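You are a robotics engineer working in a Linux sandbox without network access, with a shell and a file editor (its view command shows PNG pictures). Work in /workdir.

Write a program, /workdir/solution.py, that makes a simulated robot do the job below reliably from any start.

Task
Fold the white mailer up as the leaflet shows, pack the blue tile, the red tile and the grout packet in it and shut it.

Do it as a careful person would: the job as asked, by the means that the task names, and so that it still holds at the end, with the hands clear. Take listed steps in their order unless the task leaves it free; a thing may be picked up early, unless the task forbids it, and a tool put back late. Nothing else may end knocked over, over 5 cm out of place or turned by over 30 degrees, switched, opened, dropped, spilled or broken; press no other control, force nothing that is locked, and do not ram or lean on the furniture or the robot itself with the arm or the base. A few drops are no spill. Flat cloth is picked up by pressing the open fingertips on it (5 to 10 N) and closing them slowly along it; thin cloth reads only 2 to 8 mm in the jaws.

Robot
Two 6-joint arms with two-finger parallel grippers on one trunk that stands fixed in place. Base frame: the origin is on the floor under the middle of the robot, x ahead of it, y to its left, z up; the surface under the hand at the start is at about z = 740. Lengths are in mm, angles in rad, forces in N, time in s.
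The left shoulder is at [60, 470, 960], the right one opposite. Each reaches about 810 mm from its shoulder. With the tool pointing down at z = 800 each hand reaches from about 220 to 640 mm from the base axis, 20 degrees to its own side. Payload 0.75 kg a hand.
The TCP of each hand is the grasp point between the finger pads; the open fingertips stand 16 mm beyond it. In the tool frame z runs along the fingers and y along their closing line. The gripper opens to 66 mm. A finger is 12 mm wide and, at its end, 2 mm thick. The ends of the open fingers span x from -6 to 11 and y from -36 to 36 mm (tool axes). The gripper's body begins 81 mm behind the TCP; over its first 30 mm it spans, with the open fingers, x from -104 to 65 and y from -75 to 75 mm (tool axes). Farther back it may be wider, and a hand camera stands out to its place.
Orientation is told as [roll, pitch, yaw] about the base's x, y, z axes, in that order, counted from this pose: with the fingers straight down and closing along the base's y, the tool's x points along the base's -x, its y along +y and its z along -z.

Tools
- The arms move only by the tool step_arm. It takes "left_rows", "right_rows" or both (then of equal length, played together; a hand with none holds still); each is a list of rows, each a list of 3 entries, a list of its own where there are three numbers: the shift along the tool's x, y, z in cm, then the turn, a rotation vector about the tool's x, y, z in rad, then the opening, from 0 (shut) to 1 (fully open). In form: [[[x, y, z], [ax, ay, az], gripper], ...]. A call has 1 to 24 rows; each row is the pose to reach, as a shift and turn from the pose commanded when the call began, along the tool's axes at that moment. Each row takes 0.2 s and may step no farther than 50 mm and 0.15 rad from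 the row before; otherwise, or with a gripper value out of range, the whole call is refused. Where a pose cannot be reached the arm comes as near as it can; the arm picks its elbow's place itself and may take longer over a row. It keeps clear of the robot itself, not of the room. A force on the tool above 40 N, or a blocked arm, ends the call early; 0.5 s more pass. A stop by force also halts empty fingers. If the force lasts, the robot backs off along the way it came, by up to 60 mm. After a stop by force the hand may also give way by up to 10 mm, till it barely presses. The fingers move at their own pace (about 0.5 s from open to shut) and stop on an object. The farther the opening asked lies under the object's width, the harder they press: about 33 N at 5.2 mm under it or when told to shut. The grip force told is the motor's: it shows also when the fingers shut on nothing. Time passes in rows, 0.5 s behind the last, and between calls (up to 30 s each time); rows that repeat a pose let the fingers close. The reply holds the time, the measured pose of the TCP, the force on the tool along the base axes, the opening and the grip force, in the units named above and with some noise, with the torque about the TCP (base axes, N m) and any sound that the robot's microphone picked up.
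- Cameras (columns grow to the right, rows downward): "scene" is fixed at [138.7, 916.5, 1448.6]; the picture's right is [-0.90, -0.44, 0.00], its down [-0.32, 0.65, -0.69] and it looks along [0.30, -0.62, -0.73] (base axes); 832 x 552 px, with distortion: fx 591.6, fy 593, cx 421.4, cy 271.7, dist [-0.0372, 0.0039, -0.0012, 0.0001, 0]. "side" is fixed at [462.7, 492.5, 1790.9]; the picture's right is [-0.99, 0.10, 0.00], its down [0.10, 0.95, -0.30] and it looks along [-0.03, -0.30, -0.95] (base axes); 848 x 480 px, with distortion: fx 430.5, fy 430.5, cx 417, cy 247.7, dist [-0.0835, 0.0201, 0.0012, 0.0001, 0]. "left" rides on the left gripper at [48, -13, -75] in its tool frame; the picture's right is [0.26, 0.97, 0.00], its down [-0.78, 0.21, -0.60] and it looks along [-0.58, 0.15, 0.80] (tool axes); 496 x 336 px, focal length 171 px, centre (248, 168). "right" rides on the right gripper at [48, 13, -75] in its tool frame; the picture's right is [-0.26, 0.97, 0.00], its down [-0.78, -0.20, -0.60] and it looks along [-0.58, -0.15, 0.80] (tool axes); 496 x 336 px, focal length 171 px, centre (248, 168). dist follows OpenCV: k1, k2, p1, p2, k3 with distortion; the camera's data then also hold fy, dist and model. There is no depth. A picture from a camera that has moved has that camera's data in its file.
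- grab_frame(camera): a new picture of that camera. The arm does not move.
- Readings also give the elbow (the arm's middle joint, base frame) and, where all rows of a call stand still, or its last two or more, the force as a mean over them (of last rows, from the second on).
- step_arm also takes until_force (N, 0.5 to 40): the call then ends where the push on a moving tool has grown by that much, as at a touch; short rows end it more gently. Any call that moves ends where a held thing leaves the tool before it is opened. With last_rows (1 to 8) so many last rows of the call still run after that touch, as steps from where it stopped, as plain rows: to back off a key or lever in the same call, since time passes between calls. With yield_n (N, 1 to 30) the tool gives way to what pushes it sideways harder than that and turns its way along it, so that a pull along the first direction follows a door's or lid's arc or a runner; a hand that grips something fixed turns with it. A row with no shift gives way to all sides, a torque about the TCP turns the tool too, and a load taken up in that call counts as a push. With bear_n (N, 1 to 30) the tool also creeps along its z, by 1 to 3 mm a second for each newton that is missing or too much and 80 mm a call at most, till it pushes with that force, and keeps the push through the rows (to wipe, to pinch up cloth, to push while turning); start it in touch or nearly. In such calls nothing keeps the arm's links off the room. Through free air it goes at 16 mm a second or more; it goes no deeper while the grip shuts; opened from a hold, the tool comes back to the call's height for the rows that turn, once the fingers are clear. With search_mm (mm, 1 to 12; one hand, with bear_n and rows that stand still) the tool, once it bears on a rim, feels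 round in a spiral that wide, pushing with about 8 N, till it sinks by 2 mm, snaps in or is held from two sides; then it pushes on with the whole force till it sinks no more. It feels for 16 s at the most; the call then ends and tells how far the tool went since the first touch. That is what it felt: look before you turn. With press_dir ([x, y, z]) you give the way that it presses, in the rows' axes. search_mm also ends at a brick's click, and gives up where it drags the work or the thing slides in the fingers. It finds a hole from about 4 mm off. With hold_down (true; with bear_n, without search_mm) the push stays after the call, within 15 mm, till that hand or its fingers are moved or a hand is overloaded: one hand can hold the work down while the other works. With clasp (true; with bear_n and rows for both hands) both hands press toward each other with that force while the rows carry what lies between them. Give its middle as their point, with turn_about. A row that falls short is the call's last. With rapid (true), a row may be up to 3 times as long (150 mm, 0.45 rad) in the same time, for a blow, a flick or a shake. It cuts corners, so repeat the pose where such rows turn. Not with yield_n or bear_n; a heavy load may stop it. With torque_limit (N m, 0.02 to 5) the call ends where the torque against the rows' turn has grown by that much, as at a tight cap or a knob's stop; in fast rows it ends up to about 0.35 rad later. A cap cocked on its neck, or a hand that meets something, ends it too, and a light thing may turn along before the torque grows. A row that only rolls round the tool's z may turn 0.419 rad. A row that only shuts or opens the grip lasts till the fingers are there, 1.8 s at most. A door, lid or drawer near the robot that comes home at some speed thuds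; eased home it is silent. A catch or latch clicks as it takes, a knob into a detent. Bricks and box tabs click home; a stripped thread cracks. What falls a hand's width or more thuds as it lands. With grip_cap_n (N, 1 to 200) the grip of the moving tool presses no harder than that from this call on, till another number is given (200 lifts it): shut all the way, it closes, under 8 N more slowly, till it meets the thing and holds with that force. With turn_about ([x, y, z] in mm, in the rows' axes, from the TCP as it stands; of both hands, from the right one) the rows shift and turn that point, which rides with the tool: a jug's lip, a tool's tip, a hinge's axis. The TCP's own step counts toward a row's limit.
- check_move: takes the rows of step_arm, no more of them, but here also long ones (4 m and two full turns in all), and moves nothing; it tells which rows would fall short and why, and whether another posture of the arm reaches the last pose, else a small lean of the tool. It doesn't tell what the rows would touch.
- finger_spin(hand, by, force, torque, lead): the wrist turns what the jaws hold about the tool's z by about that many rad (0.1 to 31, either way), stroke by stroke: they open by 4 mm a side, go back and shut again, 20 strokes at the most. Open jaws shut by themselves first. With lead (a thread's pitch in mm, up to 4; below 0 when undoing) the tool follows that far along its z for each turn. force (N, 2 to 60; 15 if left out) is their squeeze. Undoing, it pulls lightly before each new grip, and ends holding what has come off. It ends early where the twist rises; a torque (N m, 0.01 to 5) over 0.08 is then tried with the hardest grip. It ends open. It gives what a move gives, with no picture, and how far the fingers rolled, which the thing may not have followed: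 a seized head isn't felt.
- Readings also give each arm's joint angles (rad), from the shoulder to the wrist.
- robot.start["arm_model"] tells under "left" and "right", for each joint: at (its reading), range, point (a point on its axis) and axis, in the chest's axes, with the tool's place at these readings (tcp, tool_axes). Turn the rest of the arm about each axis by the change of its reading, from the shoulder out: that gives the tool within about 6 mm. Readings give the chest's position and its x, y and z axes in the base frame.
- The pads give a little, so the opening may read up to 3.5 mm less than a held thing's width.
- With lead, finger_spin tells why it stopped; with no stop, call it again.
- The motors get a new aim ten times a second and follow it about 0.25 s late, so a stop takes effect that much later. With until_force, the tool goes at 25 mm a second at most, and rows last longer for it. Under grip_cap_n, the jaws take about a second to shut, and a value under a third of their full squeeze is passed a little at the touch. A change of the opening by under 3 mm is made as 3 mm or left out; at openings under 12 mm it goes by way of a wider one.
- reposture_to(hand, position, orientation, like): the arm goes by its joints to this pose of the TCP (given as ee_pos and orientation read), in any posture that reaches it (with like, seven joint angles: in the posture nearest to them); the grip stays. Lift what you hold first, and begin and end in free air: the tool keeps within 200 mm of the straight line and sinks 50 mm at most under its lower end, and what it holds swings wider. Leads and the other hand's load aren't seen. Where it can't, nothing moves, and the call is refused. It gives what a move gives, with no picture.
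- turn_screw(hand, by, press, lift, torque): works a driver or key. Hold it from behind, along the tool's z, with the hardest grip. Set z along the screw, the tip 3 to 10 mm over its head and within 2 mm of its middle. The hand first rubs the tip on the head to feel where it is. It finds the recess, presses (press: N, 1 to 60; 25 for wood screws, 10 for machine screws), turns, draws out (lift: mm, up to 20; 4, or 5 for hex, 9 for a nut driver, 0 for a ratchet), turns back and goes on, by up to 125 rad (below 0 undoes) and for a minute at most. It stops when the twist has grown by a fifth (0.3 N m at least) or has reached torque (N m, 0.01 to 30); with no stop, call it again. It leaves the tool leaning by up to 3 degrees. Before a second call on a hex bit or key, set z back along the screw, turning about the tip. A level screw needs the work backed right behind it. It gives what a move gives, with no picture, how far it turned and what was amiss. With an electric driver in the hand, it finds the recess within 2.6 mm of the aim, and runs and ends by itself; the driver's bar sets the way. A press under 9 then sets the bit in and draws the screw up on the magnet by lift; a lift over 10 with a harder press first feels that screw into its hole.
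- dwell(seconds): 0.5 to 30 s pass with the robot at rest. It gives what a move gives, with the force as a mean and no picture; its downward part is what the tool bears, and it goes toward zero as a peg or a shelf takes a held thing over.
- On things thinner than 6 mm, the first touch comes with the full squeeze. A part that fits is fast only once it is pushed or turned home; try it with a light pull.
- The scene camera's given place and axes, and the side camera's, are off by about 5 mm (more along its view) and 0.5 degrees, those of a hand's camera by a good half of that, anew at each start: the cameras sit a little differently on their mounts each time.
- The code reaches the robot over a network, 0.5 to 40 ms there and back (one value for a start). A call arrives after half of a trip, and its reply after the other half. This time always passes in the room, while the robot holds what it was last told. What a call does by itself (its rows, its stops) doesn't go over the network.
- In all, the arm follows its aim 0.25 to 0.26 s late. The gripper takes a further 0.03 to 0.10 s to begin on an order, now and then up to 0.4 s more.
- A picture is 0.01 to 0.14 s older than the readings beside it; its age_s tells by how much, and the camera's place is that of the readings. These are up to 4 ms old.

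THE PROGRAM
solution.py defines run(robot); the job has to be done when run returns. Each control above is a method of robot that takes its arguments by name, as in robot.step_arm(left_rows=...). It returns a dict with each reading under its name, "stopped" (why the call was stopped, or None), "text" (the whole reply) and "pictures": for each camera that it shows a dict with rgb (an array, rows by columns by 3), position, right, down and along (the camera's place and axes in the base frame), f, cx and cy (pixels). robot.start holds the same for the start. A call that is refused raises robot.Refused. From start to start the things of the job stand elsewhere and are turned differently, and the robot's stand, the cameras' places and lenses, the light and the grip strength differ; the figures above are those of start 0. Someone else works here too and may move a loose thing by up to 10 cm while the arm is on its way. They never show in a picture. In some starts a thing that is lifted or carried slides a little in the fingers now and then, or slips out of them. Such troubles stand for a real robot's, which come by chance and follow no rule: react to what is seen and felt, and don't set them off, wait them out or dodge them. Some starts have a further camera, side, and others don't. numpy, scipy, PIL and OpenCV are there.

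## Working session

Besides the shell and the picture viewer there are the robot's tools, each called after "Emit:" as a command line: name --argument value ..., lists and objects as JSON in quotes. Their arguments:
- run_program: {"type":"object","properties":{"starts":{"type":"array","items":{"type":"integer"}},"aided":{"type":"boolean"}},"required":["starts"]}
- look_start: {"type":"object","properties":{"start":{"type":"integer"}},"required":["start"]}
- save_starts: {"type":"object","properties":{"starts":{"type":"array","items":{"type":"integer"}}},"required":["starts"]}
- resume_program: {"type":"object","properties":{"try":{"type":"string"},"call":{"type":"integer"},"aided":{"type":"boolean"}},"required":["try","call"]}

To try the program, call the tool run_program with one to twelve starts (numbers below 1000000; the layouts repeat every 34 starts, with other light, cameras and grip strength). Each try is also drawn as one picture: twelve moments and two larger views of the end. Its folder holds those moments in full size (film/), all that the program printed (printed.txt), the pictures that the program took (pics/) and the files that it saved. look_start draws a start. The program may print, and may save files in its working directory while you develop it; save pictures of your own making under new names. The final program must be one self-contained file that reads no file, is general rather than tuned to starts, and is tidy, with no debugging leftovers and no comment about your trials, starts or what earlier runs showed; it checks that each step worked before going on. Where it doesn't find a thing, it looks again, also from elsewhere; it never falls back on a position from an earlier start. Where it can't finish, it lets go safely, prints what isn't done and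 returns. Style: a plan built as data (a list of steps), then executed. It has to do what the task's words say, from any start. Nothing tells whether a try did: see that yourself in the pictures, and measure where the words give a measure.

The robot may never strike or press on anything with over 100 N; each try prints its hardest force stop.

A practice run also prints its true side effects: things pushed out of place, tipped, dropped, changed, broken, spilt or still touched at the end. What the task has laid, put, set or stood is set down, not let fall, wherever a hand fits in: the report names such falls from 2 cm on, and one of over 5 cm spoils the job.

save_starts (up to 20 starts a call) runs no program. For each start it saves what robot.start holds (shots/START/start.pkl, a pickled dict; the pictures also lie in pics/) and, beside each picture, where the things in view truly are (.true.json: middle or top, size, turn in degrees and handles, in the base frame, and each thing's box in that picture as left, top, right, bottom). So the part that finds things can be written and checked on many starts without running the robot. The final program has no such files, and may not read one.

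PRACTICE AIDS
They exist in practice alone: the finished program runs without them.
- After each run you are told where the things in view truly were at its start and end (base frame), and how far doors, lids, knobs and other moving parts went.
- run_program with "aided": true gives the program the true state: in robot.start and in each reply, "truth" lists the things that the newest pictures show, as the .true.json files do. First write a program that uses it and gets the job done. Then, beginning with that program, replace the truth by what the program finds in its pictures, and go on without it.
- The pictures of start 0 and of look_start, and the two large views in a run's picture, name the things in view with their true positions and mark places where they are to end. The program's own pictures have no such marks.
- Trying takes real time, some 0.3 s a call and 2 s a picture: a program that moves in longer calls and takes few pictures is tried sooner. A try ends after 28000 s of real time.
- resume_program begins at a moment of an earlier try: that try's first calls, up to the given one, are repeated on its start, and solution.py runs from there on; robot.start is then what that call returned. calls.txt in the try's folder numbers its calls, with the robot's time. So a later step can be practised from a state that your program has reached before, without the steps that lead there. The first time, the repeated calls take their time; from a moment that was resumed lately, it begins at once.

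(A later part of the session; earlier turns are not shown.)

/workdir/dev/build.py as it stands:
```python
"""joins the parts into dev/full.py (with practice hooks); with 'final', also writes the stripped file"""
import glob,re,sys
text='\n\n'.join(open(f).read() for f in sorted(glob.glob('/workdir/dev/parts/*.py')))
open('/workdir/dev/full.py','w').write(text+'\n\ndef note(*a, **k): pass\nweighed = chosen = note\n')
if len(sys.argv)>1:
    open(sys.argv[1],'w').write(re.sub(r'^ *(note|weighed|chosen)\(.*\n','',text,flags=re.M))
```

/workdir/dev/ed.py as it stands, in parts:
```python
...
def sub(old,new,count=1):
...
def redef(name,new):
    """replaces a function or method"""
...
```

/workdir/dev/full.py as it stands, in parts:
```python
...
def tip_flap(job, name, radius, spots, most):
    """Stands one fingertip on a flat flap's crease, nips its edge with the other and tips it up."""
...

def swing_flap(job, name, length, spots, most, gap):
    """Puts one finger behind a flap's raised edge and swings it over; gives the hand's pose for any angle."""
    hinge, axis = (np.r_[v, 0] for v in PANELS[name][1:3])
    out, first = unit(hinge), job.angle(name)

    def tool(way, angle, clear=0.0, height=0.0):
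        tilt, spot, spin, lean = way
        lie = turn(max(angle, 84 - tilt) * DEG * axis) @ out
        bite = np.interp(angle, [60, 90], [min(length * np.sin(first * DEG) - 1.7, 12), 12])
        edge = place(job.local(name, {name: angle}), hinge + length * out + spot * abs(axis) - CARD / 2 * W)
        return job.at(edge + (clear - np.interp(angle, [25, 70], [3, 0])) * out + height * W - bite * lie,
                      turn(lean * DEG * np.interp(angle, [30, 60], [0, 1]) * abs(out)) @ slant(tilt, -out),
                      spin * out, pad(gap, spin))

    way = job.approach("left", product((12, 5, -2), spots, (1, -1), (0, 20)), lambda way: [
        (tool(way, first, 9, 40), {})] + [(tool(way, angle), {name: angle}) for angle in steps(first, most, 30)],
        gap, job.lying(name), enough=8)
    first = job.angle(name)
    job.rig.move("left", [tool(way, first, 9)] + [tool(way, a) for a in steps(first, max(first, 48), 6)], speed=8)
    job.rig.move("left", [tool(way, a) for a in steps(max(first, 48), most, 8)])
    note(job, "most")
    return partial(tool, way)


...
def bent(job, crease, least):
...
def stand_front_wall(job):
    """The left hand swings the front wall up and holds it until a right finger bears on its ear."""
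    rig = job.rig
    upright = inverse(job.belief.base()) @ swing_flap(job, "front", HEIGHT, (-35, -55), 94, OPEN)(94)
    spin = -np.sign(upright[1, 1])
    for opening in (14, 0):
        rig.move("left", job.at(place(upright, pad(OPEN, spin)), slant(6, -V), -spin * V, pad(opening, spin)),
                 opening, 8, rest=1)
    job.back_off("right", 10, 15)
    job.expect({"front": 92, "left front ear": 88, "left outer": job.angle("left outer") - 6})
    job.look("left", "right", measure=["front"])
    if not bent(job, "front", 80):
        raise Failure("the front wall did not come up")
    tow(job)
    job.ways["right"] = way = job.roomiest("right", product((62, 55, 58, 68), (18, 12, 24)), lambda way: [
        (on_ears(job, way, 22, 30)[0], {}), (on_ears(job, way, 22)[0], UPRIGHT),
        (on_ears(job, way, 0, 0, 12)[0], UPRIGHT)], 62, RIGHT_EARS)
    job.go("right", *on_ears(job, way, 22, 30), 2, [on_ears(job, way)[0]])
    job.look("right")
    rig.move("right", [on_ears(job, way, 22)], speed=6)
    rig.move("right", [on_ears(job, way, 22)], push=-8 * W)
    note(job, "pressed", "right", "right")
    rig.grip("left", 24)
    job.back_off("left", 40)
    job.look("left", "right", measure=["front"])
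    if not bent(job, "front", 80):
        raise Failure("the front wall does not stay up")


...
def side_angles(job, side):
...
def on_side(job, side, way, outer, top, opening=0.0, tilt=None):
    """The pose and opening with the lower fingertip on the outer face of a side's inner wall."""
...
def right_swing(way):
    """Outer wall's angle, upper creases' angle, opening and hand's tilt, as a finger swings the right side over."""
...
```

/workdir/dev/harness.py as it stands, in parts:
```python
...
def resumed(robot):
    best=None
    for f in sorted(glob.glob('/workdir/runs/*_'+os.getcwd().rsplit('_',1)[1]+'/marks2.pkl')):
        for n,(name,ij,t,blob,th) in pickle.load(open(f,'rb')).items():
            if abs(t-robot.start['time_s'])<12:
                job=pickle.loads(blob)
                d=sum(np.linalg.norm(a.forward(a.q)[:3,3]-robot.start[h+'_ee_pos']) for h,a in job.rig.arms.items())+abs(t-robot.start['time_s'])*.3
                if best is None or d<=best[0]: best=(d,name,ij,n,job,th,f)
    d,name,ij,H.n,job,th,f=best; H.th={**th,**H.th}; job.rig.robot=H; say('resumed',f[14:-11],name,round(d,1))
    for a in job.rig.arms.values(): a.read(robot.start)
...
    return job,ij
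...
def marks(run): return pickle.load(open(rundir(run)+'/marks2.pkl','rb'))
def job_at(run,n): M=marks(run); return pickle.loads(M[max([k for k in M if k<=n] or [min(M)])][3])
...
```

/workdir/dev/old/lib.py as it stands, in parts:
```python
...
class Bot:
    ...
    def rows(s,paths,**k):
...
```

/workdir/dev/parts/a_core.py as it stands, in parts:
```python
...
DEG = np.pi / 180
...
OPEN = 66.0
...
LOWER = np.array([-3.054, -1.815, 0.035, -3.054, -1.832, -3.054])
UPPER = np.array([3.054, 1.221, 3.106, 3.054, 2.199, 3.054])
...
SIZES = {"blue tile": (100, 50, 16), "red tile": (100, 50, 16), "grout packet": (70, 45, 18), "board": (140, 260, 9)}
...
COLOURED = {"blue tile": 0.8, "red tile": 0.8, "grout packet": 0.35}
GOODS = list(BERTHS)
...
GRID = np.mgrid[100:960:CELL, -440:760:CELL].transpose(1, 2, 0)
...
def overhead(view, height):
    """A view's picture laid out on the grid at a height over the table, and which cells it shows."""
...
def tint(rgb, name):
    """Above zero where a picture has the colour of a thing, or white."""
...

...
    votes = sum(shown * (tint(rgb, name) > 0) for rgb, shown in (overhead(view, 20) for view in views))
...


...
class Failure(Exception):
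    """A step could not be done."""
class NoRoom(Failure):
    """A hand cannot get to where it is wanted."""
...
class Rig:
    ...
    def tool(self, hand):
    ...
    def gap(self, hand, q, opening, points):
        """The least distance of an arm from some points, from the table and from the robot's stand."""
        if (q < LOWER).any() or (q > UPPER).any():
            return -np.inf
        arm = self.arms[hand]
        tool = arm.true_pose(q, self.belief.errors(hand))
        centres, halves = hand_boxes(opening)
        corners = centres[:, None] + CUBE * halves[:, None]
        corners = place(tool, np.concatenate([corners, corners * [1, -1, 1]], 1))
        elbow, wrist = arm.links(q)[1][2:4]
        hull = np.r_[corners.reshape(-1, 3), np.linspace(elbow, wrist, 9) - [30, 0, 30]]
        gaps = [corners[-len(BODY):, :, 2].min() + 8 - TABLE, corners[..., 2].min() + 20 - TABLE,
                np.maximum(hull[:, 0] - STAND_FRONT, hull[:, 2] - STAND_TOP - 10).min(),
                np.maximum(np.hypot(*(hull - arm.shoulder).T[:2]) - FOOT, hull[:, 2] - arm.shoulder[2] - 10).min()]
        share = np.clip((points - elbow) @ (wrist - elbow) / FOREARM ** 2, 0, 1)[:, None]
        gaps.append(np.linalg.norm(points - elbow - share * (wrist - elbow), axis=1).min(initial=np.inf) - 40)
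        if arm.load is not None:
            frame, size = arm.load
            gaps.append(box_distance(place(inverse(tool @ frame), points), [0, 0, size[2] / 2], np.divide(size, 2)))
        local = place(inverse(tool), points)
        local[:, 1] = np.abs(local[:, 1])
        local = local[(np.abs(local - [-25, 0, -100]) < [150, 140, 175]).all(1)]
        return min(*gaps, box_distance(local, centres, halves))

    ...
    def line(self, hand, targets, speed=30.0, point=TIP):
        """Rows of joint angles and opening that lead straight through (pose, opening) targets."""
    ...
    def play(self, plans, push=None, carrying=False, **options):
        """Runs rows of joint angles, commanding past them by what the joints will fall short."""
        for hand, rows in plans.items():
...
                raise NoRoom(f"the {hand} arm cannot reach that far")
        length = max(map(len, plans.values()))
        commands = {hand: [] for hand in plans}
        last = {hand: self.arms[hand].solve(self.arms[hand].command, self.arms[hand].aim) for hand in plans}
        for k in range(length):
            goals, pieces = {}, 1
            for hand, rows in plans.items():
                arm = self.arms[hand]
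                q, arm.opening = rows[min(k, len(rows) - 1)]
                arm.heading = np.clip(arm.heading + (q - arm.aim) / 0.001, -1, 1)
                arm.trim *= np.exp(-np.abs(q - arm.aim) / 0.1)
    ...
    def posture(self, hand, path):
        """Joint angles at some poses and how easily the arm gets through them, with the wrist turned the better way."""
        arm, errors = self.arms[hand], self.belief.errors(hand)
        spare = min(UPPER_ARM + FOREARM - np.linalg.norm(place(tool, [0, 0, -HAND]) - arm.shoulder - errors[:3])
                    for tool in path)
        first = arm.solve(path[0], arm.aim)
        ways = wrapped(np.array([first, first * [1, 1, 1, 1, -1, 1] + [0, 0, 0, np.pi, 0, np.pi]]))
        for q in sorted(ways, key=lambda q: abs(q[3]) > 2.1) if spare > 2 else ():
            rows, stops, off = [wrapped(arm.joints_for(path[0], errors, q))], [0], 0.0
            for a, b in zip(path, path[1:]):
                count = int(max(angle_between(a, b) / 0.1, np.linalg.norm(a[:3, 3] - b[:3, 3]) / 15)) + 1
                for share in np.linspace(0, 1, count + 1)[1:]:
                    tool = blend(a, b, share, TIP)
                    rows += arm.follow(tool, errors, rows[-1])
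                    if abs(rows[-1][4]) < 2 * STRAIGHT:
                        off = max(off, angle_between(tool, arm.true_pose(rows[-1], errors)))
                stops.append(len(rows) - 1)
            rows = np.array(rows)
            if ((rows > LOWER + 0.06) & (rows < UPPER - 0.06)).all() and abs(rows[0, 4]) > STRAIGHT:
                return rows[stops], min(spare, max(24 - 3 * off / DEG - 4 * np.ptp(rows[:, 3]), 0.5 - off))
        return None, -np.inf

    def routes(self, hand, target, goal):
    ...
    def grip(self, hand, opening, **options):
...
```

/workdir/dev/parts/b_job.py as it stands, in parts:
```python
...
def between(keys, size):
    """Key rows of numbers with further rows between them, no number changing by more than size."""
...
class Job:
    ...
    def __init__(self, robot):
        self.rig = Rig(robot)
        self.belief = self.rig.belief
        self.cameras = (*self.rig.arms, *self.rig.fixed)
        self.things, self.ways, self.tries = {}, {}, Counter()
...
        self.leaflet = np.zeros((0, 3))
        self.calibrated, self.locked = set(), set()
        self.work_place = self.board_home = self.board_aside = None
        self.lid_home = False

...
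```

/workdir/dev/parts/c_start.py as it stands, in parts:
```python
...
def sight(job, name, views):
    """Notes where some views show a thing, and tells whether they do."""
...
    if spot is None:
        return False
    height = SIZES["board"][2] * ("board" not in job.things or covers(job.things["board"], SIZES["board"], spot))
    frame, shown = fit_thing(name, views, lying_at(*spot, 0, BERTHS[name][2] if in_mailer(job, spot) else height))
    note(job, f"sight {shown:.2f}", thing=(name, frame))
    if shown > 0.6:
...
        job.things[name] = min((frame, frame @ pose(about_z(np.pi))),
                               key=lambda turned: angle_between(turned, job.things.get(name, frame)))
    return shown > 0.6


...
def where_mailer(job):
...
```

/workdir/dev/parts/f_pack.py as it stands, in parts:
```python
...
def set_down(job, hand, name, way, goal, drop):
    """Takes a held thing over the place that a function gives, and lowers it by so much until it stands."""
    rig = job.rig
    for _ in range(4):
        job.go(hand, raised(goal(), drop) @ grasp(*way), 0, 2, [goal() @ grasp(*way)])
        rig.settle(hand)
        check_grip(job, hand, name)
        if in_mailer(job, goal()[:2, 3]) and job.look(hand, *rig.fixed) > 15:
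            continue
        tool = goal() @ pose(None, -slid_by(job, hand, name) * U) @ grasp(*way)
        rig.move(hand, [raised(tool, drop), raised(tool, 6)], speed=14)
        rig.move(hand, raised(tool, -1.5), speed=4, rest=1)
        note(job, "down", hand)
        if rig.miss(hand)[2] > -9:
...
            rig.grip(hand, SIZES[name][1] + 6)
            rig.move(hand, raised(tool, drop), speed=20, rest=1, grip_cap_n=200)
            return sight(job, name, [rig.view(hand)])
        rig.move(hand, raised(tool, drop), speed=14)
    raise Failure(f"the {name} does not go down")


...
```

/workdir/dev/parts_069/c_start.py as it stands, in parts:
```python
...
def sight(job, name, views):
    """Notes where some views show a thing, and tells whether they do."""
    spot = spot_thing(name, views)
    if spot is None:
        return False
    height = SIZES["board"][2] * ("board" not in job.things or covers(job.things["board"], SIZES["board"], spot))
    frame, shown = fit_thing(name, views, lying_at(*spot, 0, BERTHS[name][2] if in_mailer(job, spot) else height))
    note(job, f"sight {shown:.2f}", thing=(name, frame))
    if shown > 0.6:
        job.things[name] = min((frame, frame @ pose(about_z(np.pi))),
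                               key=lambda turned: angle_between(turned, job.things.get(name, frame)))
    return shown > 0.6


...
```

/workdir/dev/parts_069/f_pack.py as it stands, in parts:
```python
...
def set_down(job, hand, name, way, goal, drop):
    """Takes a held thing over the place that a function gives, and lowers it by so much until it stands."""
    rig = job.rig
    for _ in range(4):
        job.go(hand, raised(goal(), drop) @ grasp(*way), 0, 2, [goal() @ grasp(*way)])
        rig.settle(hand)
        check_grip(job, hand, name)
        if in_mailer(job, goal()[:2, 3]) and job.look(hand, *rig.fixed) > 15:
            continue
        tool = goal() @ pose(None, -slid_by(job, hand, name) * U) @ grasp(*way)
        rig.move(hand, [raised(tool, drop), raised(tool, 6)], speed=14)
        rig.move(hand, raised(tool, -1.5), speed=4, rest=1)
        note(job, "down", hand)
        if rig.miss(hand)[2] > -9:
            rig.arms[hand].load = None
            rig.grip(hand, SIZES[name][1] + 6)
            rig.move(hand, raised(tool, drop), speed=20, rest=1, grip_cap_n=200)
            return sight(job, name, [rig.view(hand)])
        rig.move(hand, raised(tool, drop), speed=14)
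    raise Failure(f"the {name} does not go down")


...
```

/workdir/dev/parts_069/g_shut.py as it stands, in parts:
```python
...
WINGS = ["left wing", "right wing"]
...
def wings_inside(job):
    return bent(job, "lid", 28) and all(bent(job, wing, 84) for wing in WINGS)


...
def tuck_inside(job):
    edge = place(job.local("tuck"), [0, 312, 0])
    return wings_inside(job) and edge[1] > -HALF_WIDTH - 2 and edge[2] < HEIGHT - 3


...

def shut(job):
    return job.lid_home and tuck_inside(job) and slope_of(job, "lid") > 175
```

View /workdir/view/sheet.png

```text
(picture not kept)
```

```bash
cd /workdir/dev; cat > t.py <<'E'
from ed import *
redef('spot_thing','''def spot_thing(name, views, near):
    """The x and y at which some views show most of a thing's colour, the nearer to a place the better."""
    votes = sum(shown * (tint(rgb, name) > 0) for rgb, shown in (overhead(view, 20) for view in views))
    votes = cv2.GaussianBlur(votes.astype(np.float32), (0, 0), 4) * (GRID[..., 0] < 760) * (GRID[..., 1] > -400)
    votes *= (votes > 0.4 * COLOURED[name]) / (1 + np.sum((GRID - near) ** 2, -1) / 300 ** 2)
    return GRID.reshape(-1, 2)[votes.argmax()] if votes.any() else None
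''')
sub("spot = spot_thing(name, views)","spot = spot_thing(name, views, job.last_seen[name])")
sub('''    if shown > 0.6:
        job.things[name] = min(''','''    if shown > 0.6:
        job.last_seen[name] = spot
        job.things[name] = min(''')
sub('''        self.leaflet = np.zeros((0, 3))
''','''        self.last_seen = dict.fromkeys(GOODS, np.array([450, 0]))
        self.leaflet = np.zeros((0, 3))
''')
sub('''            rig.arms[hand].load = None
            rig.grip(hand, SIZES[name][1] + 6)''','''            rig.arms[hand].load, job.last_seen[name] = None, tool[:2, 3]
            rig.grip(hand, SIZES[name][1] + 6)''')
sub('''        length = max(map(len, plans.values()))
''','''        for hand, rows in plans.items():
            if any((q < LOWER).any() or (q > UPPER).any() for q, _ in rows):
                raise NoRoom(f"the {hand} arm cannot reach that far")
        length = max(map(len, plans.values()))
''')
sub('''                if (q < LOWER).any() or (q > UPPER).any():
                    raise Failure(f"the {hand} arm cannot reach that far")
''','')
E
python3 t.py; grep -n "spot_thing" parts/*.py | cut -c1-120; sed -i 's/    for a in job.rig.arms.values(): a.read(robot.start)/    for a in job.rig.arms.values(): a.read(robot.start)\n    job.__dict__.setdefault("last_seen",dict.fromkeys(GOODS,np.array([450,0])))/' harness.py; cat redo.py; sed -n '/    def solve/,/    def jacobian/p;/    def follow/,/^def camera_pose/p' parts/a_core.py
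cat > t2.py <<'E'
from harness import *
for run,n in (('72:3',320),('72:2',0),('72:4',0),('72:6',0),('72:7',0),('72:8',0),('72:9',0),('72:10',0)):
    M=marks(run); n=[k for k in M if M[k][0]=='raise_right_side'][0]; job=job_at(run,n); rig=job.rig; hold=job.ways['right']; outer,top=side_angles(job,'right')
    keys=[(outer, top, OPEN, hold.tilt)] + [(max(a, outer), max(b, top), *rest) for a, b, *rest in right_swing(hold)[1:]]
    Q=np.array([q for q,_ in rig.line('right',[on_side(job,'right',hold,*k) for k in between(keys,8)])])
    np.set_printoptions(precision=2); print(run,where_mailer(job)*[1,1,1/DEG],hold[3:5],Q.min(0),Q.max(0))
E
python3 t2.py
```

```text
parts/a_core.py:714:def spot_thing(name, views, near):
parts/c_start.py:83:    spot = spot_thing(name, views, job.last_seen[name])
"""goes on blind from a mark of a run: redo.py RUN:START CALL"""
from dry import *
def diagnose():
    travel=Rig.travel
    def told(self,hand,target,opening=None,points=np.zeros((0,3)),rest=0,then=()):
        try: return travel(self,hand,target,opening,points,rest,then)
        except Failure:
            arm=self.arms[hand]; o=arm.opening if opening is None else opening; Bi=inverse(self.belief.base()); P=np.r_[points,self.cloud(OTHER[hand])]; goal=self.posture(hand,[target,*then])[0]
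            def tell(tag,q):
                g=[self.gap(hand,q,o,p[None]) for p in P[::2]]; p=P[::2][np.argmin(g)]; T=arm.true_pose(q,self.belief.errors(hand))
                print(tag,q,'tip',place(Bi@T,TIP).round(),'gap %.0f none %.0f'%(min(g),self.gap(hand,q,o,P[:0])),'box',place(Bi,p).round(),'tool',place(inverse(T),p).round())
            tell('from',arm.aim)
            if goal is not None:
                tell('to',goal[0])
                for rows in list(self.routes(hand,target,goal[0]))[::3]: k=np.argmin([self.gap(hand,q,o,P) for q in rows]); tell(f' {k}/{len(rows)}',rows[k])
            raise
    Rig.travel=told
if __name__=='__main__':
    d=rundir(sys.argv[1]); n=int(d.rsplit('start',1)[1]); M=marks(sys.argv[1]); k=max(k for k in M if k<=int(sys.argv[2])); name,ij,t,blob,th=M[k]; job=pickle.loads(blob); job.true=dict(job.things); print(k,name)
    m=blind(n%34); m.A=copy.deepcopy(job.rig.arms); diagnose()
    for h,a in job.rig.arms.items(): m.put(h,a.forward(a.q),a.q); m.C[h]=a.command
    m.r['time_s']=t; m.start=dict(m.r); os.makedirs('/tmp/dry',exist_ok=True); os.chdir('/tmp/dry')
    def resumed(robot): job.rig.robot=harness.H; return job,ij
    harness.resumed=resumed; session(m,pics=0,fails=int(os.environ.get('FAILS',0)),choices=1,stop=os.environ.get('STOP','?')); os.system('grep -E "chose|MARK|PRINT|File|END" log.txt | tail -%s | cut -c1-200'%os.environ.get('N',6))
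    def solve(self, tool, near):
        """Joint angles for a pose, with the wrist turned the way nearest to the given angles."""
        x, y, z = place(tool, [0, 0, -HAND]) - self.shoulder
        reach = np.clip(np.sqrt(x * x + y * y + z * z), 20, UPPER_ARM + FOREARM - 1e-3)
        lift = np.arccos((UPPER_ARM ** 2 + reach ** 2 - FOREARM ** 2) / (2 * UPPER_ARM * reach))
        bend = np.arccos((reach ** 2 - UPPER_ARM ** 2 - FOREARM ** 2) / (2 * UPPER_ARM * FOREARM))
        arm = [np.arctan2(y, x), np.arctan2(np.hypot(x, y), z) - lift - ELBOW_SET, bend + ELBOW_SET]
        w = (about_z(arm[0]) @ about_y(arm[1] + arm[2])).T @ tool[:3, :3]
        options = [np.array(arm + [np.arctan2(s * w[1, 2], s * w[0, 2]), s * np.arccos(np.clip(w[2, 2], -1, 1)),
                                   np.arctan2(s * w[2, 1], -s * w[2, 0])]) for s in (1, -1)]
        return near + min((wrapped(q - near) for q in options), key=lambda change: np.abs(change).sum())

    def jacobian(self, q, point=TIP):
    def follow(self, tool, errors, last):
        """Rows of joint angles on to a nearby pose; a nearly straight wrist leans off rather than spin the forearm."""
        q = self.joints_for(tool, errors, last)
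        spin = q[3] - last[3] if min(abs(q[4]), abs(q[4] + errors[10])) > STRAIGHT else 0.0
        if 0 < abs(spin) < 0.15:
            return [q]
        start, rows, weights = self.true_pose(last, errors), [last], np.array([1, 1, 1, 10, 10, 10])
        for share in np.linspace(0, 1, int(abs(spin) / 0.15) + 2)[1:]:
            goal, q = blend(start, tool, share, TIP), np.r_[rows[-1][:3], last[3] + share * spin, rows[-1][4:]]
            for _ in range(3):
                here = self.true_pose(q, errors)
                miss = np.r_[place(goal, TIP) - place(here, TIP), turn_of(goal[:3, :3] @ here[:3, :3].T)]
                q += np.linalg.lstsq(self.jacobian(q) * np.outer(weights, [1, 1, 1, 0, 1, 1]), miss * weights, None)[0]
            rows.append(q)
        return rows[1:]


# ---------------------------------------------------------------- pictures


def camera_pose(picture):
72:3 [344.48 265.52 -95.17] (4, 62) [ 1.09  0.7   1.15 -1.71 -0.4   2.15] [ 1.15  0.96  1.66 -0.84 -0.24  3.09]
72:2 [362.15 263.76 -94.24] (4, 62) [ 1.02  0.7   1.16 -1.61 -0.46  2.16] [ 1.1   0.96  1.67 -0.86 -0.29  2.99]
72:4 [363.65 263.22 -93.47] (4, 56) [ 1.04  0.69  1.08  0.96  0.25 -0.6 ] [1.11 0.96 1.6  1.91 0.3  0.44]
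72:6 [345.89 288.78 -93.58] (4, 62) [ 1.09  0.77  0.95  1.12  0.27 -0.76] [1.16 1.06 1.52 2.13 0.38 0.34]
72:7 [363.79 266.96 -95.92] (4, 62) [ 1.06  0.73  1.07  1.27  0.26 -0.84] [1.13 1.   1.6  2.17 0.4  0.14]
72:8 [355.99 289.51 -95.1 ] (4, 62) [ 1.09  0.79  0.88  0.97  0.28 -0.82] [1.16 1.09 1.48 2.1  0.38 0.39]
72:9 [365.61 264.69 -94.39] (4, 50) [1.05 0.74 0.83 0.47 0.31 0.1 ] [1.11 1.03 1.45 1.19 0.52 0.9 ]
72:10 [352.29 288.73 -93.41] (24, 50) [ 1.25  0.76  0.76  1.64 -0.49 -1.18] [ 1.29  1.08  1.44  2.56 -0.23 -0.23]
```

```bash
cd /workdir/dev; cat > t.py <<'E'
from ed import *
sub('''        for q in sorted(ways, key=lambda q: abs(q[3]) > 2.1) if spare > 2 else ():
''','''        best = None, -np.inf
        for q in sorted(ways, key=lambda q: abs(q[3]) > 2.1) if spare > 2 else ():
''')
sub('''            if ((rows > LOWER + 0.06) & (rows < UPPER - 0.06)).all() and abs(rows[0, 4]) > STRAIGHT:
                return rows[stops], min(spare, max(24 - 3 * off / DEG - 4 * np.ptp(rows[:, 3]), 0.5 - off))
        return None, -np.inf
''','''            margins = np.minimum(rows - LOWER, UPPER - rows).min(0)
            if margins.min() > 0.06 and abs(rows[0, 4]) > STRAIGHT:
                ease, twist = min(spare, max(24 - 3 * off / DEG - 4 * np.ptp(rows[:, 3]), 0.5 - off)), min(margins[3::2])
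                best = max(best, (rows[stops], min(ease, 40 * twist)), key=lambda pair: pair[1])
                if twist > 0.5:
                    return rows[stops], ease
        return best
''')
sub('''    return bent(job, "lid", 28) and all(bent(job, wing, 84) for wing in WINGS)
''','''    return shut(job) or bent(job, "lid", 28) and all(bent(job, wing, 84) for wing in WINGS)
''')
sub('''    return wings_inside(job) and edge[1] > -HALF_WIDTH - 2 and edge[2] < HEIGHT - 3
''','''    return shut(job) or wings_inside(job) and edge[1] > -HALF_WIDTH - 2 and edge[2] < HEIGHT - 3
''')
redef('shut','''def shut(job):
    """Whether the lid was felt to go home, and neither it nor a flap is seen to stand out."""
    return job.lid_home and bent(job, "lid", 82) and all(bent(job, flap, 60) for flap in ("tuck", *WINGS))
''')
E
python3 t.py; sed -n '1,/^def press_lid/p' parts/g_shut.py
```

```text
# ---------------------------------------------------------------- shutting

TUCK_HINGE = 248.2
WINGS = ["left wing", "right wing"]
SHUT_FINGERS = np.concatenate([np.linspace(*finger_cuts(0, side)[0:3:2], 20).reshape(-1, 3) for side in (1, -1)])


def against(job, name, angles, spot, pointing, closing, clear=0.0):
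    """The pose in which the shut fingers, their tips at a spot of a panel, touch its outer face."""
    frame = job.belief.base() @ job.local(name, angles)
    tool = job.at(place(job.local(name, angles), [*spot, 0]), pointing, closing)
    skin = place(inverse(frame) @ tool, SHUT_FINGERS)
    depth = skin[panel_at(skin[:, :2]) == NAMES.index(name), 2].max()
    return pose(None, -frame[:3, 2] * (depth + CARD / 2 + clear)) @ tool


def on_left_wing(job, way, wing, lid, out=0.0):
    bias, spin = way
    frame = job.local("left wing", {"left wing": wing, "lid": lid})
    return job.at(place(frame, [-130, 210, 0]), frame[:3, :3] @ compass(-np.interp(wing, [5, 80], [20, bias])),
                  spin * frame[:3, 2], TIP + out * W)


def on_right_wing(job, way, wing, lid, opening=0.0, out=0.0):
    """The pose and opening with a fingertip on the right wing's outer face, turned with it as far as the arm gets."""
    most, bias, spin = way
    spot = place(job.local("right wing", {"right wing": wing, "lid": lid}), [128, 205, -CARD / 2])
    lie = job.local("right wing", {"right wing": min(wing, most), "lid": min(lid, 0)})[:3, :3]
    return job.at(spot, lie @ compass(180 + bias), spin * lie[:, 2], pad(max(opening, CARD), -spin) + out * W), opening


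def fold_left_wing(job):
    """Grips the left wing, folds it square and steers the lid upright by it."""
    def keys():
        return [(job.angle("left wing"), job.angle("lid")), (max(job.angle("left wing"), 40), -5), (93, -5)]

    job.ways["left"] = way = job.approach("left", product((68, 62, 74), (1, -1)), lambda way: [
        (on_left_wing(job, way, *keys()[0], 45), {})] + [
        (on_left_wing(job, way, *key), {"left wing": key[0], "lid": key[1]})
        for key in between(keys() + [(93, 35)], 25)], 30, ["left wing"])
    job.rig.move("left", on_left_wing(job, way, *keys()[0]), speed=10)
    job.rig.grip("left", 0, grip_cap_n=8)
    job.rig.move("left", [on_left_wing(job, way, *key) for key in between(keys(), 5)])
    job.expect({"left wing": 93, "lid": -5})
    job.look("right", *job.rig.fixed, measure=["lid", "left wing"])
    if not bent(job, "left wing", 80):
        raise Failure("the left wing did not fold")


def fold_right_wing(job):
    """Grips the right wing and folds it part way, and pushes it square with one finger."""
    def keys(way):
        first, lid = job.angle("right wing"), job.angle("lid")
        return [(first, lid, 0), (max(first, way[0]), lid, 0), (max(first, way[0]) + 4, lid, 30), (94, lid, 30)]

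    job.ways["right"] = way = job.approach("right", product((62, 55, 48), (20, 10, 30), (1, -1)), lambda way: [
        (on_right_wing(job, way, *keys(way)[0], 45)[0], {})] + [
        (on_right_wing(job, way, *key)[0], {"right wing": key[0], "lid": key[1]})
        for key in keys(way) + [(94, 40, 30)]], 30, ["right wing"], enough=10)
    job.rig.move("right", on_right_wing(job, way, *keys(way)[0])[0], speed=10)
    job.rig.grip("right", 0, grip_cap_n=8)
    job.rig.move("right", [on_right_wing(job, way, *key) for key in between(keys(way)[:2], 5)])
    note(job, "part", "right", "right")
    job.rig.move("right", [on_right_wing(job, way, *key) for key in between(keys(way)[1:], 5)], grip_cap_n=200)
    note(job, "folded", "right", "right")
    job.expect({"right wing": 94})
    job.look("right", *job.rig.fixed, measure=["right wing"])
    if not bent(job, "right wing", 84):
        raise Failure("the right wing did not fold")


def lower_wings(job):
    """Both hands lower the lid until its wings are inside the walls."""
    rig, lids = job.rig, steps(-5, 36, 3)
    rig.play({"left": rig.line("left", [(on_left_wing(job, job.ways["left"], 93, lid), 0) for lid in lids]),
              "right": rig.line("right", [on_right_wing(job, job.ways["right"], 94, lid, 30) for lid in lids])})
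    note(job, "lowered", "right", "right")
    job.back_off("right", 55)
    del job.ways["right"]
    job.expect({"lid": lids[-1], "right wing": 88})
    job.look("right", *rig.fixed, measure=["lid", "right wing"])


def wings_inside(job):
    return shut(job) or bent(job, "lid", 28) and all(bent(job, wing, 84) for wing in WINGS)


def fold_tuck(job):
    """The right hand grips the tuck from the side, relieves the left hand and folds the tuck square."""
    rig = job.rig

    def keys():
        return [(job.angle("tuck"), job.angle("lid")), (max(job.angle("tuck"), 20), 42), (90, 42)]

    def tool(way, tuck, lid, out=0.0):
        bias, spin = way
        frame = job.local("tuck", {"tuck": tuck, "lid": lid})
        return job.at(place(frame, [69, TUCK_HINGE + 35, 0]), frame[:3, :3] @ compass(180 + bias),
                      spin * frame[:3, 2], TIP + out * W)

    way = job.approach("right", product((0, -12), (1, -1)), lambda way: [(tool(way, *keys()[0], 40), {})] + [
        (tool(way, *key), {"tuck": key[0], "lid": key[1]}) for key in between(keys(), 25)],
        28, ["tuck", "right wing"], 2)
    rig.move("right", tool(way, *keys()[0]), speed=10)
    rig.grip("right", 0, grip_cap_n=15)
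    if job.ways.pop("left", None):
        rig.grip("left", 24, grip_cap_n=200)
        job.back_off("left", 85)
    rig.move("right", [tool(way, *key) for key in between(keys(), 6)])
    job.expect({"tuck": 90, "lid": 42, "left wing": 88})
    job.look(measure=["lid", "tuck", *WINGS])
    if not (wings_inside(job) and bent(job, "tuck", 70)):
        raise Failure("the tuck did not fold")


def tuck_in(job):
    """The left hand pinches the lid and the tuck towards each other, and lowers the tuck behind the front wall."""
    rig = job.rig

    def tool(way, tuck, lid, spare=0.0):
        spin, lean = way
        back, front = (place(job.local(name, {"tuck": tuck, "lid": lid}), [0, TUCK_HINGE + v, -CARD / 2])
                       for name, v in (("lid", -37), ("tuck", 40)))
        span = back - front
        return (job.at(front + span / 2, turn(lean * DEG * unit(span)) @ np.cross(span, U), spin * span),
                min(np.linalg.norm(span) + spare, OPEN))

    keys = [(job.angle("tuck"), job.angle("lid")), (118, 45), (118, 60), (108, 68)]
    way = job.approach("left", product((1, -1), (0, -15)), lambda way: [(raised(tool(way, *keys[0])[0], 50), {})] + [
        (tool(way, *key)[0], {"tuck": key[0], "lid": key[1]}) for key in keys[:-1]], OPEN, ["tuck", "lid"], 2)
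    keys[0] = job.angle("tuck") + 3, job.angle("lid")
    rig.move("left", [tool(way, *keys[0], 12)], speed=10, rest=1)
    rig.grip("left", tool(way, *keys[0])[1])
    rig.grip("right", 8, grip_cap_n=200)
    job.back_off("right", 70)
    note(job, "taken", cam="right")
    for pair in zip(keys, keys[1:]):
        rig.move("left", [tool(way, *key) for key in between(pair, 4)])
        note(job, f"tuck {pair[1]}")
    rig.grip("left", tool(way, *keys[-1], 6)[1])
    job.back_off("left", 60)
    job.expect({"tuck": 104, "lid": 68})
    job.look(measure=["lid", "tuck", *WINGS])


def tuck_inside(job):
    edge = place(job.local("tuck"), [0, 312, 0])
    return shut(job) or wings_inside(job) and edge[1] > -HALF_WIDTH - 2 and edge[2] < HEIGHT - 3


def press_lid(job):
```

```bash
cd /workdir; grep -B24 "PRINT Could not crease" runs/072_start10/log.txt | sed -E 's/  +/ /g; s/felt.*nipped//' | cut -c1-130
```

```text
146 MARK fold_ear left back t=240 real 291
146 MARK pin_blank t=240 real 291
148 look l 138/138 | 
154  740.45 742.02 L [122 89 2] miss [-0.9 -1.5 -2.3] g 55.5 F [ 3 1 11] | 
156 tipped L [121 88 15] miss [-2.9 -0.4 -3.9] g 49.6 F [ 0 -8 12] | rbe=26
158 look l 119/119 rbe:14 | rbe=14
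160 look l 127/128 | 
162 most L [38 99 30] miss [-1.9 0.7 -0.9] g 40.0 F [1 0 4] | rbe=144
164 look l 163/164 rbe:74 | rbe=73
164 MARK fold_ear right back t=273 real 352
164 MARK pin_blank t=273 real 352
166 look l 235/250 | 
172  740.76 742.27 L [121 -77 2] miss [-0.1 -0.7 -2.4] g 57.0 F [ 0 0 11] | 
174 tipped L [120 -77 14] miss [-1.8 -1.3 -3.5] g 51.4 F [-2 -4 10] | rfe=25
176 look l 198/205 rfe:15 | rfe=15
178 look l 202/215 | 
180 most L [ 38 -79 25] miss [-1.2 1.4 1.3] g 39.6 F [2 1 5] | 
182 look l 263/266 rfe:15 | 
184 look l 199/210 | 
186 most L [ 37 -79 27] miss [-0.7 0.8 -0.4] g 39.6 F [1 1 5] | 
188 look l 262/264 rfe:15 | 
190 look l 197/214 | 
192 most L [ 36 -79 25] miss [0.2 1.4 1.2] g 39.6 F [1 1 4] | rfe=10
194 look l 264/265 rfe:6 | 
194 PRINT Could not crease the right front ear: the right front ear does not stand @fold_ear:1439 | 
```

```bash
cd /workdir; grep -E "calib|blank|nipped" runs/072_start10/log.txt | sed -E 's/  +/ /g' | cut -c1-100 | head -12; for s in 2 3 4 6 7 8 9; do grep "nipped" runs/072_start$s/log.txt | awk '{printf "%s/%s ", $3,$4}'; echo; done; sed -n '/^def calibrate/,/^def [a-z_]*(job, name/p' dev/parts/c_start.py | head -32; cd dev; python3 sheet.py 72:10 178 184 3 0.7 o >/dev/null
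```

```text
7 blank 274/274 [374.5 311.4 -70.8] | x=378 y=314 yaw=-69
25 calibrated [100, 99, 100, 100, 100, 74, 100] [-0.1 1.1 0.8] [-0. -0. 0.3] [-0. 0. 0. -0. 0.8 -2.1
27 calibrated scene 243/243 | 
28 calibrated side 355/355 | 
56 felt 739.96 742.07 nipped 740.15 741.90 L [-121 88 1] miss [ 0.3 0.3 -1.3] g 54.8 F [3 9 3] | y=3
69 felt 739.67 741.78 nipped 740.14 741.95 L [-121 78 1] miss [-0.2 -0.5 -1.3] g 54.4 F [3 7 6] | 
114 calibrated [100, 98, 98, 98, 100] [-1. 1.7 0.6] [ 2.7 -1.4 1.3] [-0.1 0.1 0.2 0.8 1.1 -0.9] | 
116 calibrated scene 186/186 | 
117 calibrated side 377/387 | 
117 MARK calibrate right t=187 real 201
122 MARK pin_blank t=195 real 208
130 felt 739.95 741.94 nipped 740.25 742.00 L [-122 -87 1] miss [ 0.8 -0.5 -1.6] g 56.2 F [-5 -1 18]
739.36/741.25 739.09/741.09 739.44/741.28 739.63/741.63 739.20/741.27 
739.13/741.32 738.93/741.47 739.75/741.67 739.67/741.32 739.07/741.30 
739.78/741.76 739.52/741.52 739.64/741.20 739.41/741.25 739.41/741.48 
739.59/741.49 739.62/741.49 740.07/741.81 740.33/742.18 739.65/741.45 
739.22/741.14 739.24/741.29 738.84/740.86 739.30/741.18 739.36/741.38 739.02/741.10 
739.46/741.75 739.25/741.48 739.64/741.22 739.58/741.06 739.31/741.48 
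739.19/741.11 739.00/740.90 739.35/741.34 739.32/741.59 739.08/741.27 
def calibrate(job, hand):
    """Learns where a hand and the fixed cameras truly are, from views of the flat blank."""
    rig, belief, arm, views = job.rig, job.belief, job.rig.arms[hand], []
    job.park(OTHER[hand])
    for shift, *attitude in SURVEY[hand]:
        with suppress(Failure):
            job.go(hand, hovering(np.r_[belief.mean[:2], 0] + shift, *attitude), OPEN, 2)
            views.append(rig.view(hand))
    if len(views) < 3:
        raise Failure(f"the {hand} hand does not get over the mailer")
    before, first = (belief.mean.copy(), belief.cov.copy(), arm.mount), belief.PARTS[hand].start
    arm.mount = seat_camera(arm.mount, [view.picture for view in views], arm.width)
    guess = belief.search(views[:3], first + np.arange(9, 12), np.mgrid[-2:3, -2:3, -2:3].reshape(3, -1).T * 3 * DEG, 8)
    for index, spread in enumerate(ARM_SPREAD, first):
        belief.reset(index, 0, spread)
    if not job.calibrated:
        belief.expect_at(*where_mailer(job), 60)
    shares = [belief.fit([view], WIDE_REACHES, True, None if k else guess) for k, view in enumerate(views)]
    note(job, f"calibrated {[int(100 * s) for s in shares]} {arm.mount[:3, 3] - before[2][:3, 3]} {belief.errors(hand)[:3]} {belief.errors(hand)[6:12] / DEG}")
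    if np.percentile(shares, 25) < 0.8:
        belief.mean, belief.cov, arm.mount = before
        raise Failure(f"the {hand} hand's views of the mailer do not agree")
    job.calibrated.add(hand)
    job.park(hand)
    for view in map(rig.view, rig.fixed):
        mean, cov = belief.mean.copy(), belief.cov.copy()
        turns = np.mgrid[-3:4, -3:4].reshape(2, -1).T * 0.6 * DEG @ view.camera[:3, :2].T
        guess = belief.search([view], belief.PARTS[view.name].start + np.arange(3, 6), turns, 4)
        if belief.fit([view], learn=True, guess=guess) < 0.7:
            belief.mean, belief.cov = mean, cov
        note(job, f"calibrated {view.name} {belief.matched.sum()}/{belief.seen.sum()}")
```

View /workdir/view/sheet.png

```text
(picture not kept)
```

```bash
cd /workdir; grep -A1 -h " most " runs/0{68,69,70,72}_start*/log.txt | grep -E "look l [0-9/]+ (lfe|lbe|rbe|rfe):" | sed -E 's/.*(lfe|lbe|rbe|rfe):(-?[0-9]+).*/\1 \2/' | awk '{n[$1]++; if($2<64) f[$1]++} END{for(k in n) print k,n[k],f[k]+0}'; cd dev; cat > t.py <<'E'
from ed import *
sub("def swing_flap(job, name, length, spots, most, gap):","def swing_flap(job, name, length, spots, most, gap, overlap):")
sub("np.interp(angle, [25, 70], [3, 0])","np.interp(angle, [25, 70], [overlap, 0])")
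sub("np.sin(first * DEG) - 1.7, 12)","np.sin(first * DEG) - 2.3, 12)")
sub('''    for _ in range(3):
        tip_flap(job, ear, EAR_LENGTH, spots, 40)
        tool = swing_flap(job, ear, EAR_LENGTH, spots, 146, 40)''','''    for overlap in (3.5, 5.5, 7):
        tip_flap(job, ear, EAR_LENGTH, spots, 40)
        tool = swing_flap(job, ear, EAR_LENGTH, spots, 146, 40, overlap)''')
sub('''swing_flap(job, "front", HEIGHT, (-35, -55), 94, OPEN)(94)''','''swing_flap(job, "front", HEIGHT, (-35, -55), 94, OPEN, 3.5)(94)''')
E
python3 t.py; timeout 550 python3 dry.py "(3,)" 2>&1 | tail -5 | cut -c1-200
```

```text
rbe 20 0
lfe 20 0
rfe 26 6
lbe 20 0
3 t=799 (16s) 
```

```bash
cd /workdir; grep -A1 " most " runs/0{68,69,70,72}_start*/log.txt | grep -E "look l [0-9/]+ rfe:[0-5]" | cut -c1-80; cd dev; for r in 72:10 72:8 72:2; do n=$(grep "MARK fold_ear right back" ../runs/0${r%:*}_start${r#*:}/log.txt | cut -d' ' -f1); STOP="fold_ear" N=5 python3 redo.py $r $n | cut -c1-100 | grep chose; done
```

```text
runs/069_start32/log.txt-158 look l 268/269 rfe:18  | 
runs/072_start10/log.txt-182 look l 263/266 rfe:15  | 
runs/072_start10/log.txt-188 look l 262/264 rfe:15  | 
runs/072_start10/log.txt-214 look l 108/110 rfe:17 rfe~17/10 | 
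runs/072_start10/log.txt-221 look l 263/263 rfe:4 rfe~4/9 | 
0 chose 6 (-78, -1)
9 chose 6 (-2, -78, -1, 0)
0 chose 11 (-88, -1)
10 chose 10 (12, -88, -1, 0)
0 chose 13 (-88, -1)
11 chose 12 (12, -88, -1, 0)
```

```bash
cd /workdir/dev; W=-99 STOP="fold_ear" N=1 python3 redo.py 72:10 164 | grep -E "^\((12|5|-2)," | grep -v "no posture" | cut -c1-130 | head -24; cd ..; sed -n '/PRINT Could not crease/,/MARK fold_ear right front/p' runs/072_start10/log.txt | grep -E "rfe" | sed -E 's/  +/ /g; s/felt.*nipped//' | cut -c1-110 | head -14
```

```text
(12, -88, 1, 0) 24 [-5 -7 15 24 26 27 14] free q5 [1.  0.8 0.9 0.9 0.9 0.8 0.8]
(12, -88, 1, 20) 22 [ -5  -7  -4 -16 -13 -19 -32] free q5 [1.  0.8 0.8 0.8 0.7 0.7 0.6]
(12, -88, -1, 0) 24 [-6 -5  5 13 16 11 10] (173, -2, 154, [-82, -20, -94]) q5 [1.  0.9 0.9 0.9 0.9 0.8 0.8]
(12, -88, -1, 20) 22 [ -6  -5  -7 -14 -11 -15 -14] free q5 [1.  0.9 0.8 0.8 0.7 0.7 0.6]
(12, -78, 1, 0) 24 [-5 -7 15 28 28 28 14] free q5 [1.  0.9 0.9 0.9 0.9 0.8 0.8]
(12, -78, 1, 20) 22 [ -5  -7  -4 -16 -13 -19 -32] free q5 [1.  0.9 0.8 0.8 0.7 0.7 0.6]
(12, -78, -1, 0) 24 [-6 -5  2  6  6 18 20] (173, -2, 154, [-72, -20, -94]) q5 [1.  0.9 0.9 0.9 0.9 0.8 0.8]
(12, -78, -1, 20) 22 [-6 -5  3 -8 -6 -5 -4] free q5 [1.  0.9 0.8 0.8 0.7 0.7 0.6]
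(12, -100, 1, 0) 24 [ 6 -7 11 13 16 15 14] free q5 [1.  0.8 0.9 0.9 0.9 0.8 0.8]
(12, -100, 1, 20) 22 [  6  -7  -4 -16 -13 -19 -32] free q5 [1.  0.8 0.8 0.8 0.7 0.7 0.6]
(12, -100, -1, 0) 24 [-6 -8 -2 13 16 11 -2] free q5 [1.  0.8 0.9 0.9 0.9 0.8 0.8]
(12, -100, -1, 20) 22 [ -6  -8 -13 -14 -11 -16 -26] free q5 [1.  0.8 0.8 0.8 0.8 0.7 0.6]
(12, -72, 1, 0) 24 [-5 -7 15 22 22 28 14] free q5 [1.  0.9 0.9 0.9 0.9 0.8 0.8]
(12, -72, 1, 20) 22 [ -5  -7  -4 -16 -13 -19 -32] free q5 [1.  0.9 0.8 0.8 0.7 0.7 0.6]
(12, -72, -1, 0) 24 [-6 -5 -4  0  0 17 26] (173, -2, 154, [-66, -20, -94]) q5 [1.  0.9 0.9 0.9 0.9 0.8 0.8]
(12, -72, -1, 20) 22 [-6 -5  9 -2  0  1 -1] (173, -2, 154, [-66, -20, -94]) q5 [1.  0.9 0.8 0.8 0.7 0.7 0.6]
(5, -88, 1, 0) 24 [ 5 -4 18 25 26 28 17] free q5 [0.8 0.7 0.7 0.8 0.7 0.7 0.6]
(5, -88, 1, 20) 21 [  5  -4  -2 -14 -10 -16 -30] free q5 [0.8 0.7 0.6 0.6 0.6 0.5 0.5]
(5, -88, -1, 0) 24 [ 6  4  5 15 19 13 10] free q5 [0.8 0.7 0.8 0.8 0.7 0.7 0.6]
(5, -88, -1, 20) 21 [  6   4  -7 -12  -8 -14 -14] free q5 [0.8 0.7 0.7 0.6 0.6 0.5 0.5]
(5, -78, 1, 0) 24 [ 5 -4 18 28 31 30 17] free q5 [0.8 0.7 0.8 0.8 0.7 0.7 0.6]
(5, -78, 1, 20) 21 [  5  -4  -2 -14 -11 -16 -30] free q5 [0.8 0.7 0.6 0.6 0.6 0.5 0.5]
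(5, -78, -1, 0) 24 [ 3  2  6  6 15 19 20] (173, -28, 154, [-46, -38, -134]) q5 [0.8 0.7 0.8 0.8 0.8 0.7 0.6]
(5, -78, -1, 20) 21 [ 3  2  3 -8 -7 -5 -4] free q5 [0.8 0.7 0.7 0.6 0.6 0.5 0.5]
203 look lrsi 1335/1408 F:0 B:-1 L:1 T:-1 ro:1 ri:-1 rw:1 rfe:52 rbe:73 lo:1 li:-1 lw:-0 lfe:73 lbe:73 rfe~52/
205 look r 210/212 rfe~52/10 | 
210 look l 111/138 rfe~52/10 | 
214 look l 108/110 rfe:17 rfe~17/10 | 
217 look l 207/222 rfe~15/10 | 
221 look l 263/263 rfe:4 rfe~4/9 | 
223 look l 238/247 rfe~4/9 | 
231 tipped L [119 -77 14] miss [-1.2 -0.7 -2.6] g 52.5 F [-4 -6 10] | rfe=34
233 look l 200/207 rfe:20 | rfe=20
237 most L [ 37 -78 25] miss [-0.9 0.5 1. ] g 39.6 F [2 1 4] | rfe=147
239 look l 283/289 rfe:73 | rfe=75
```

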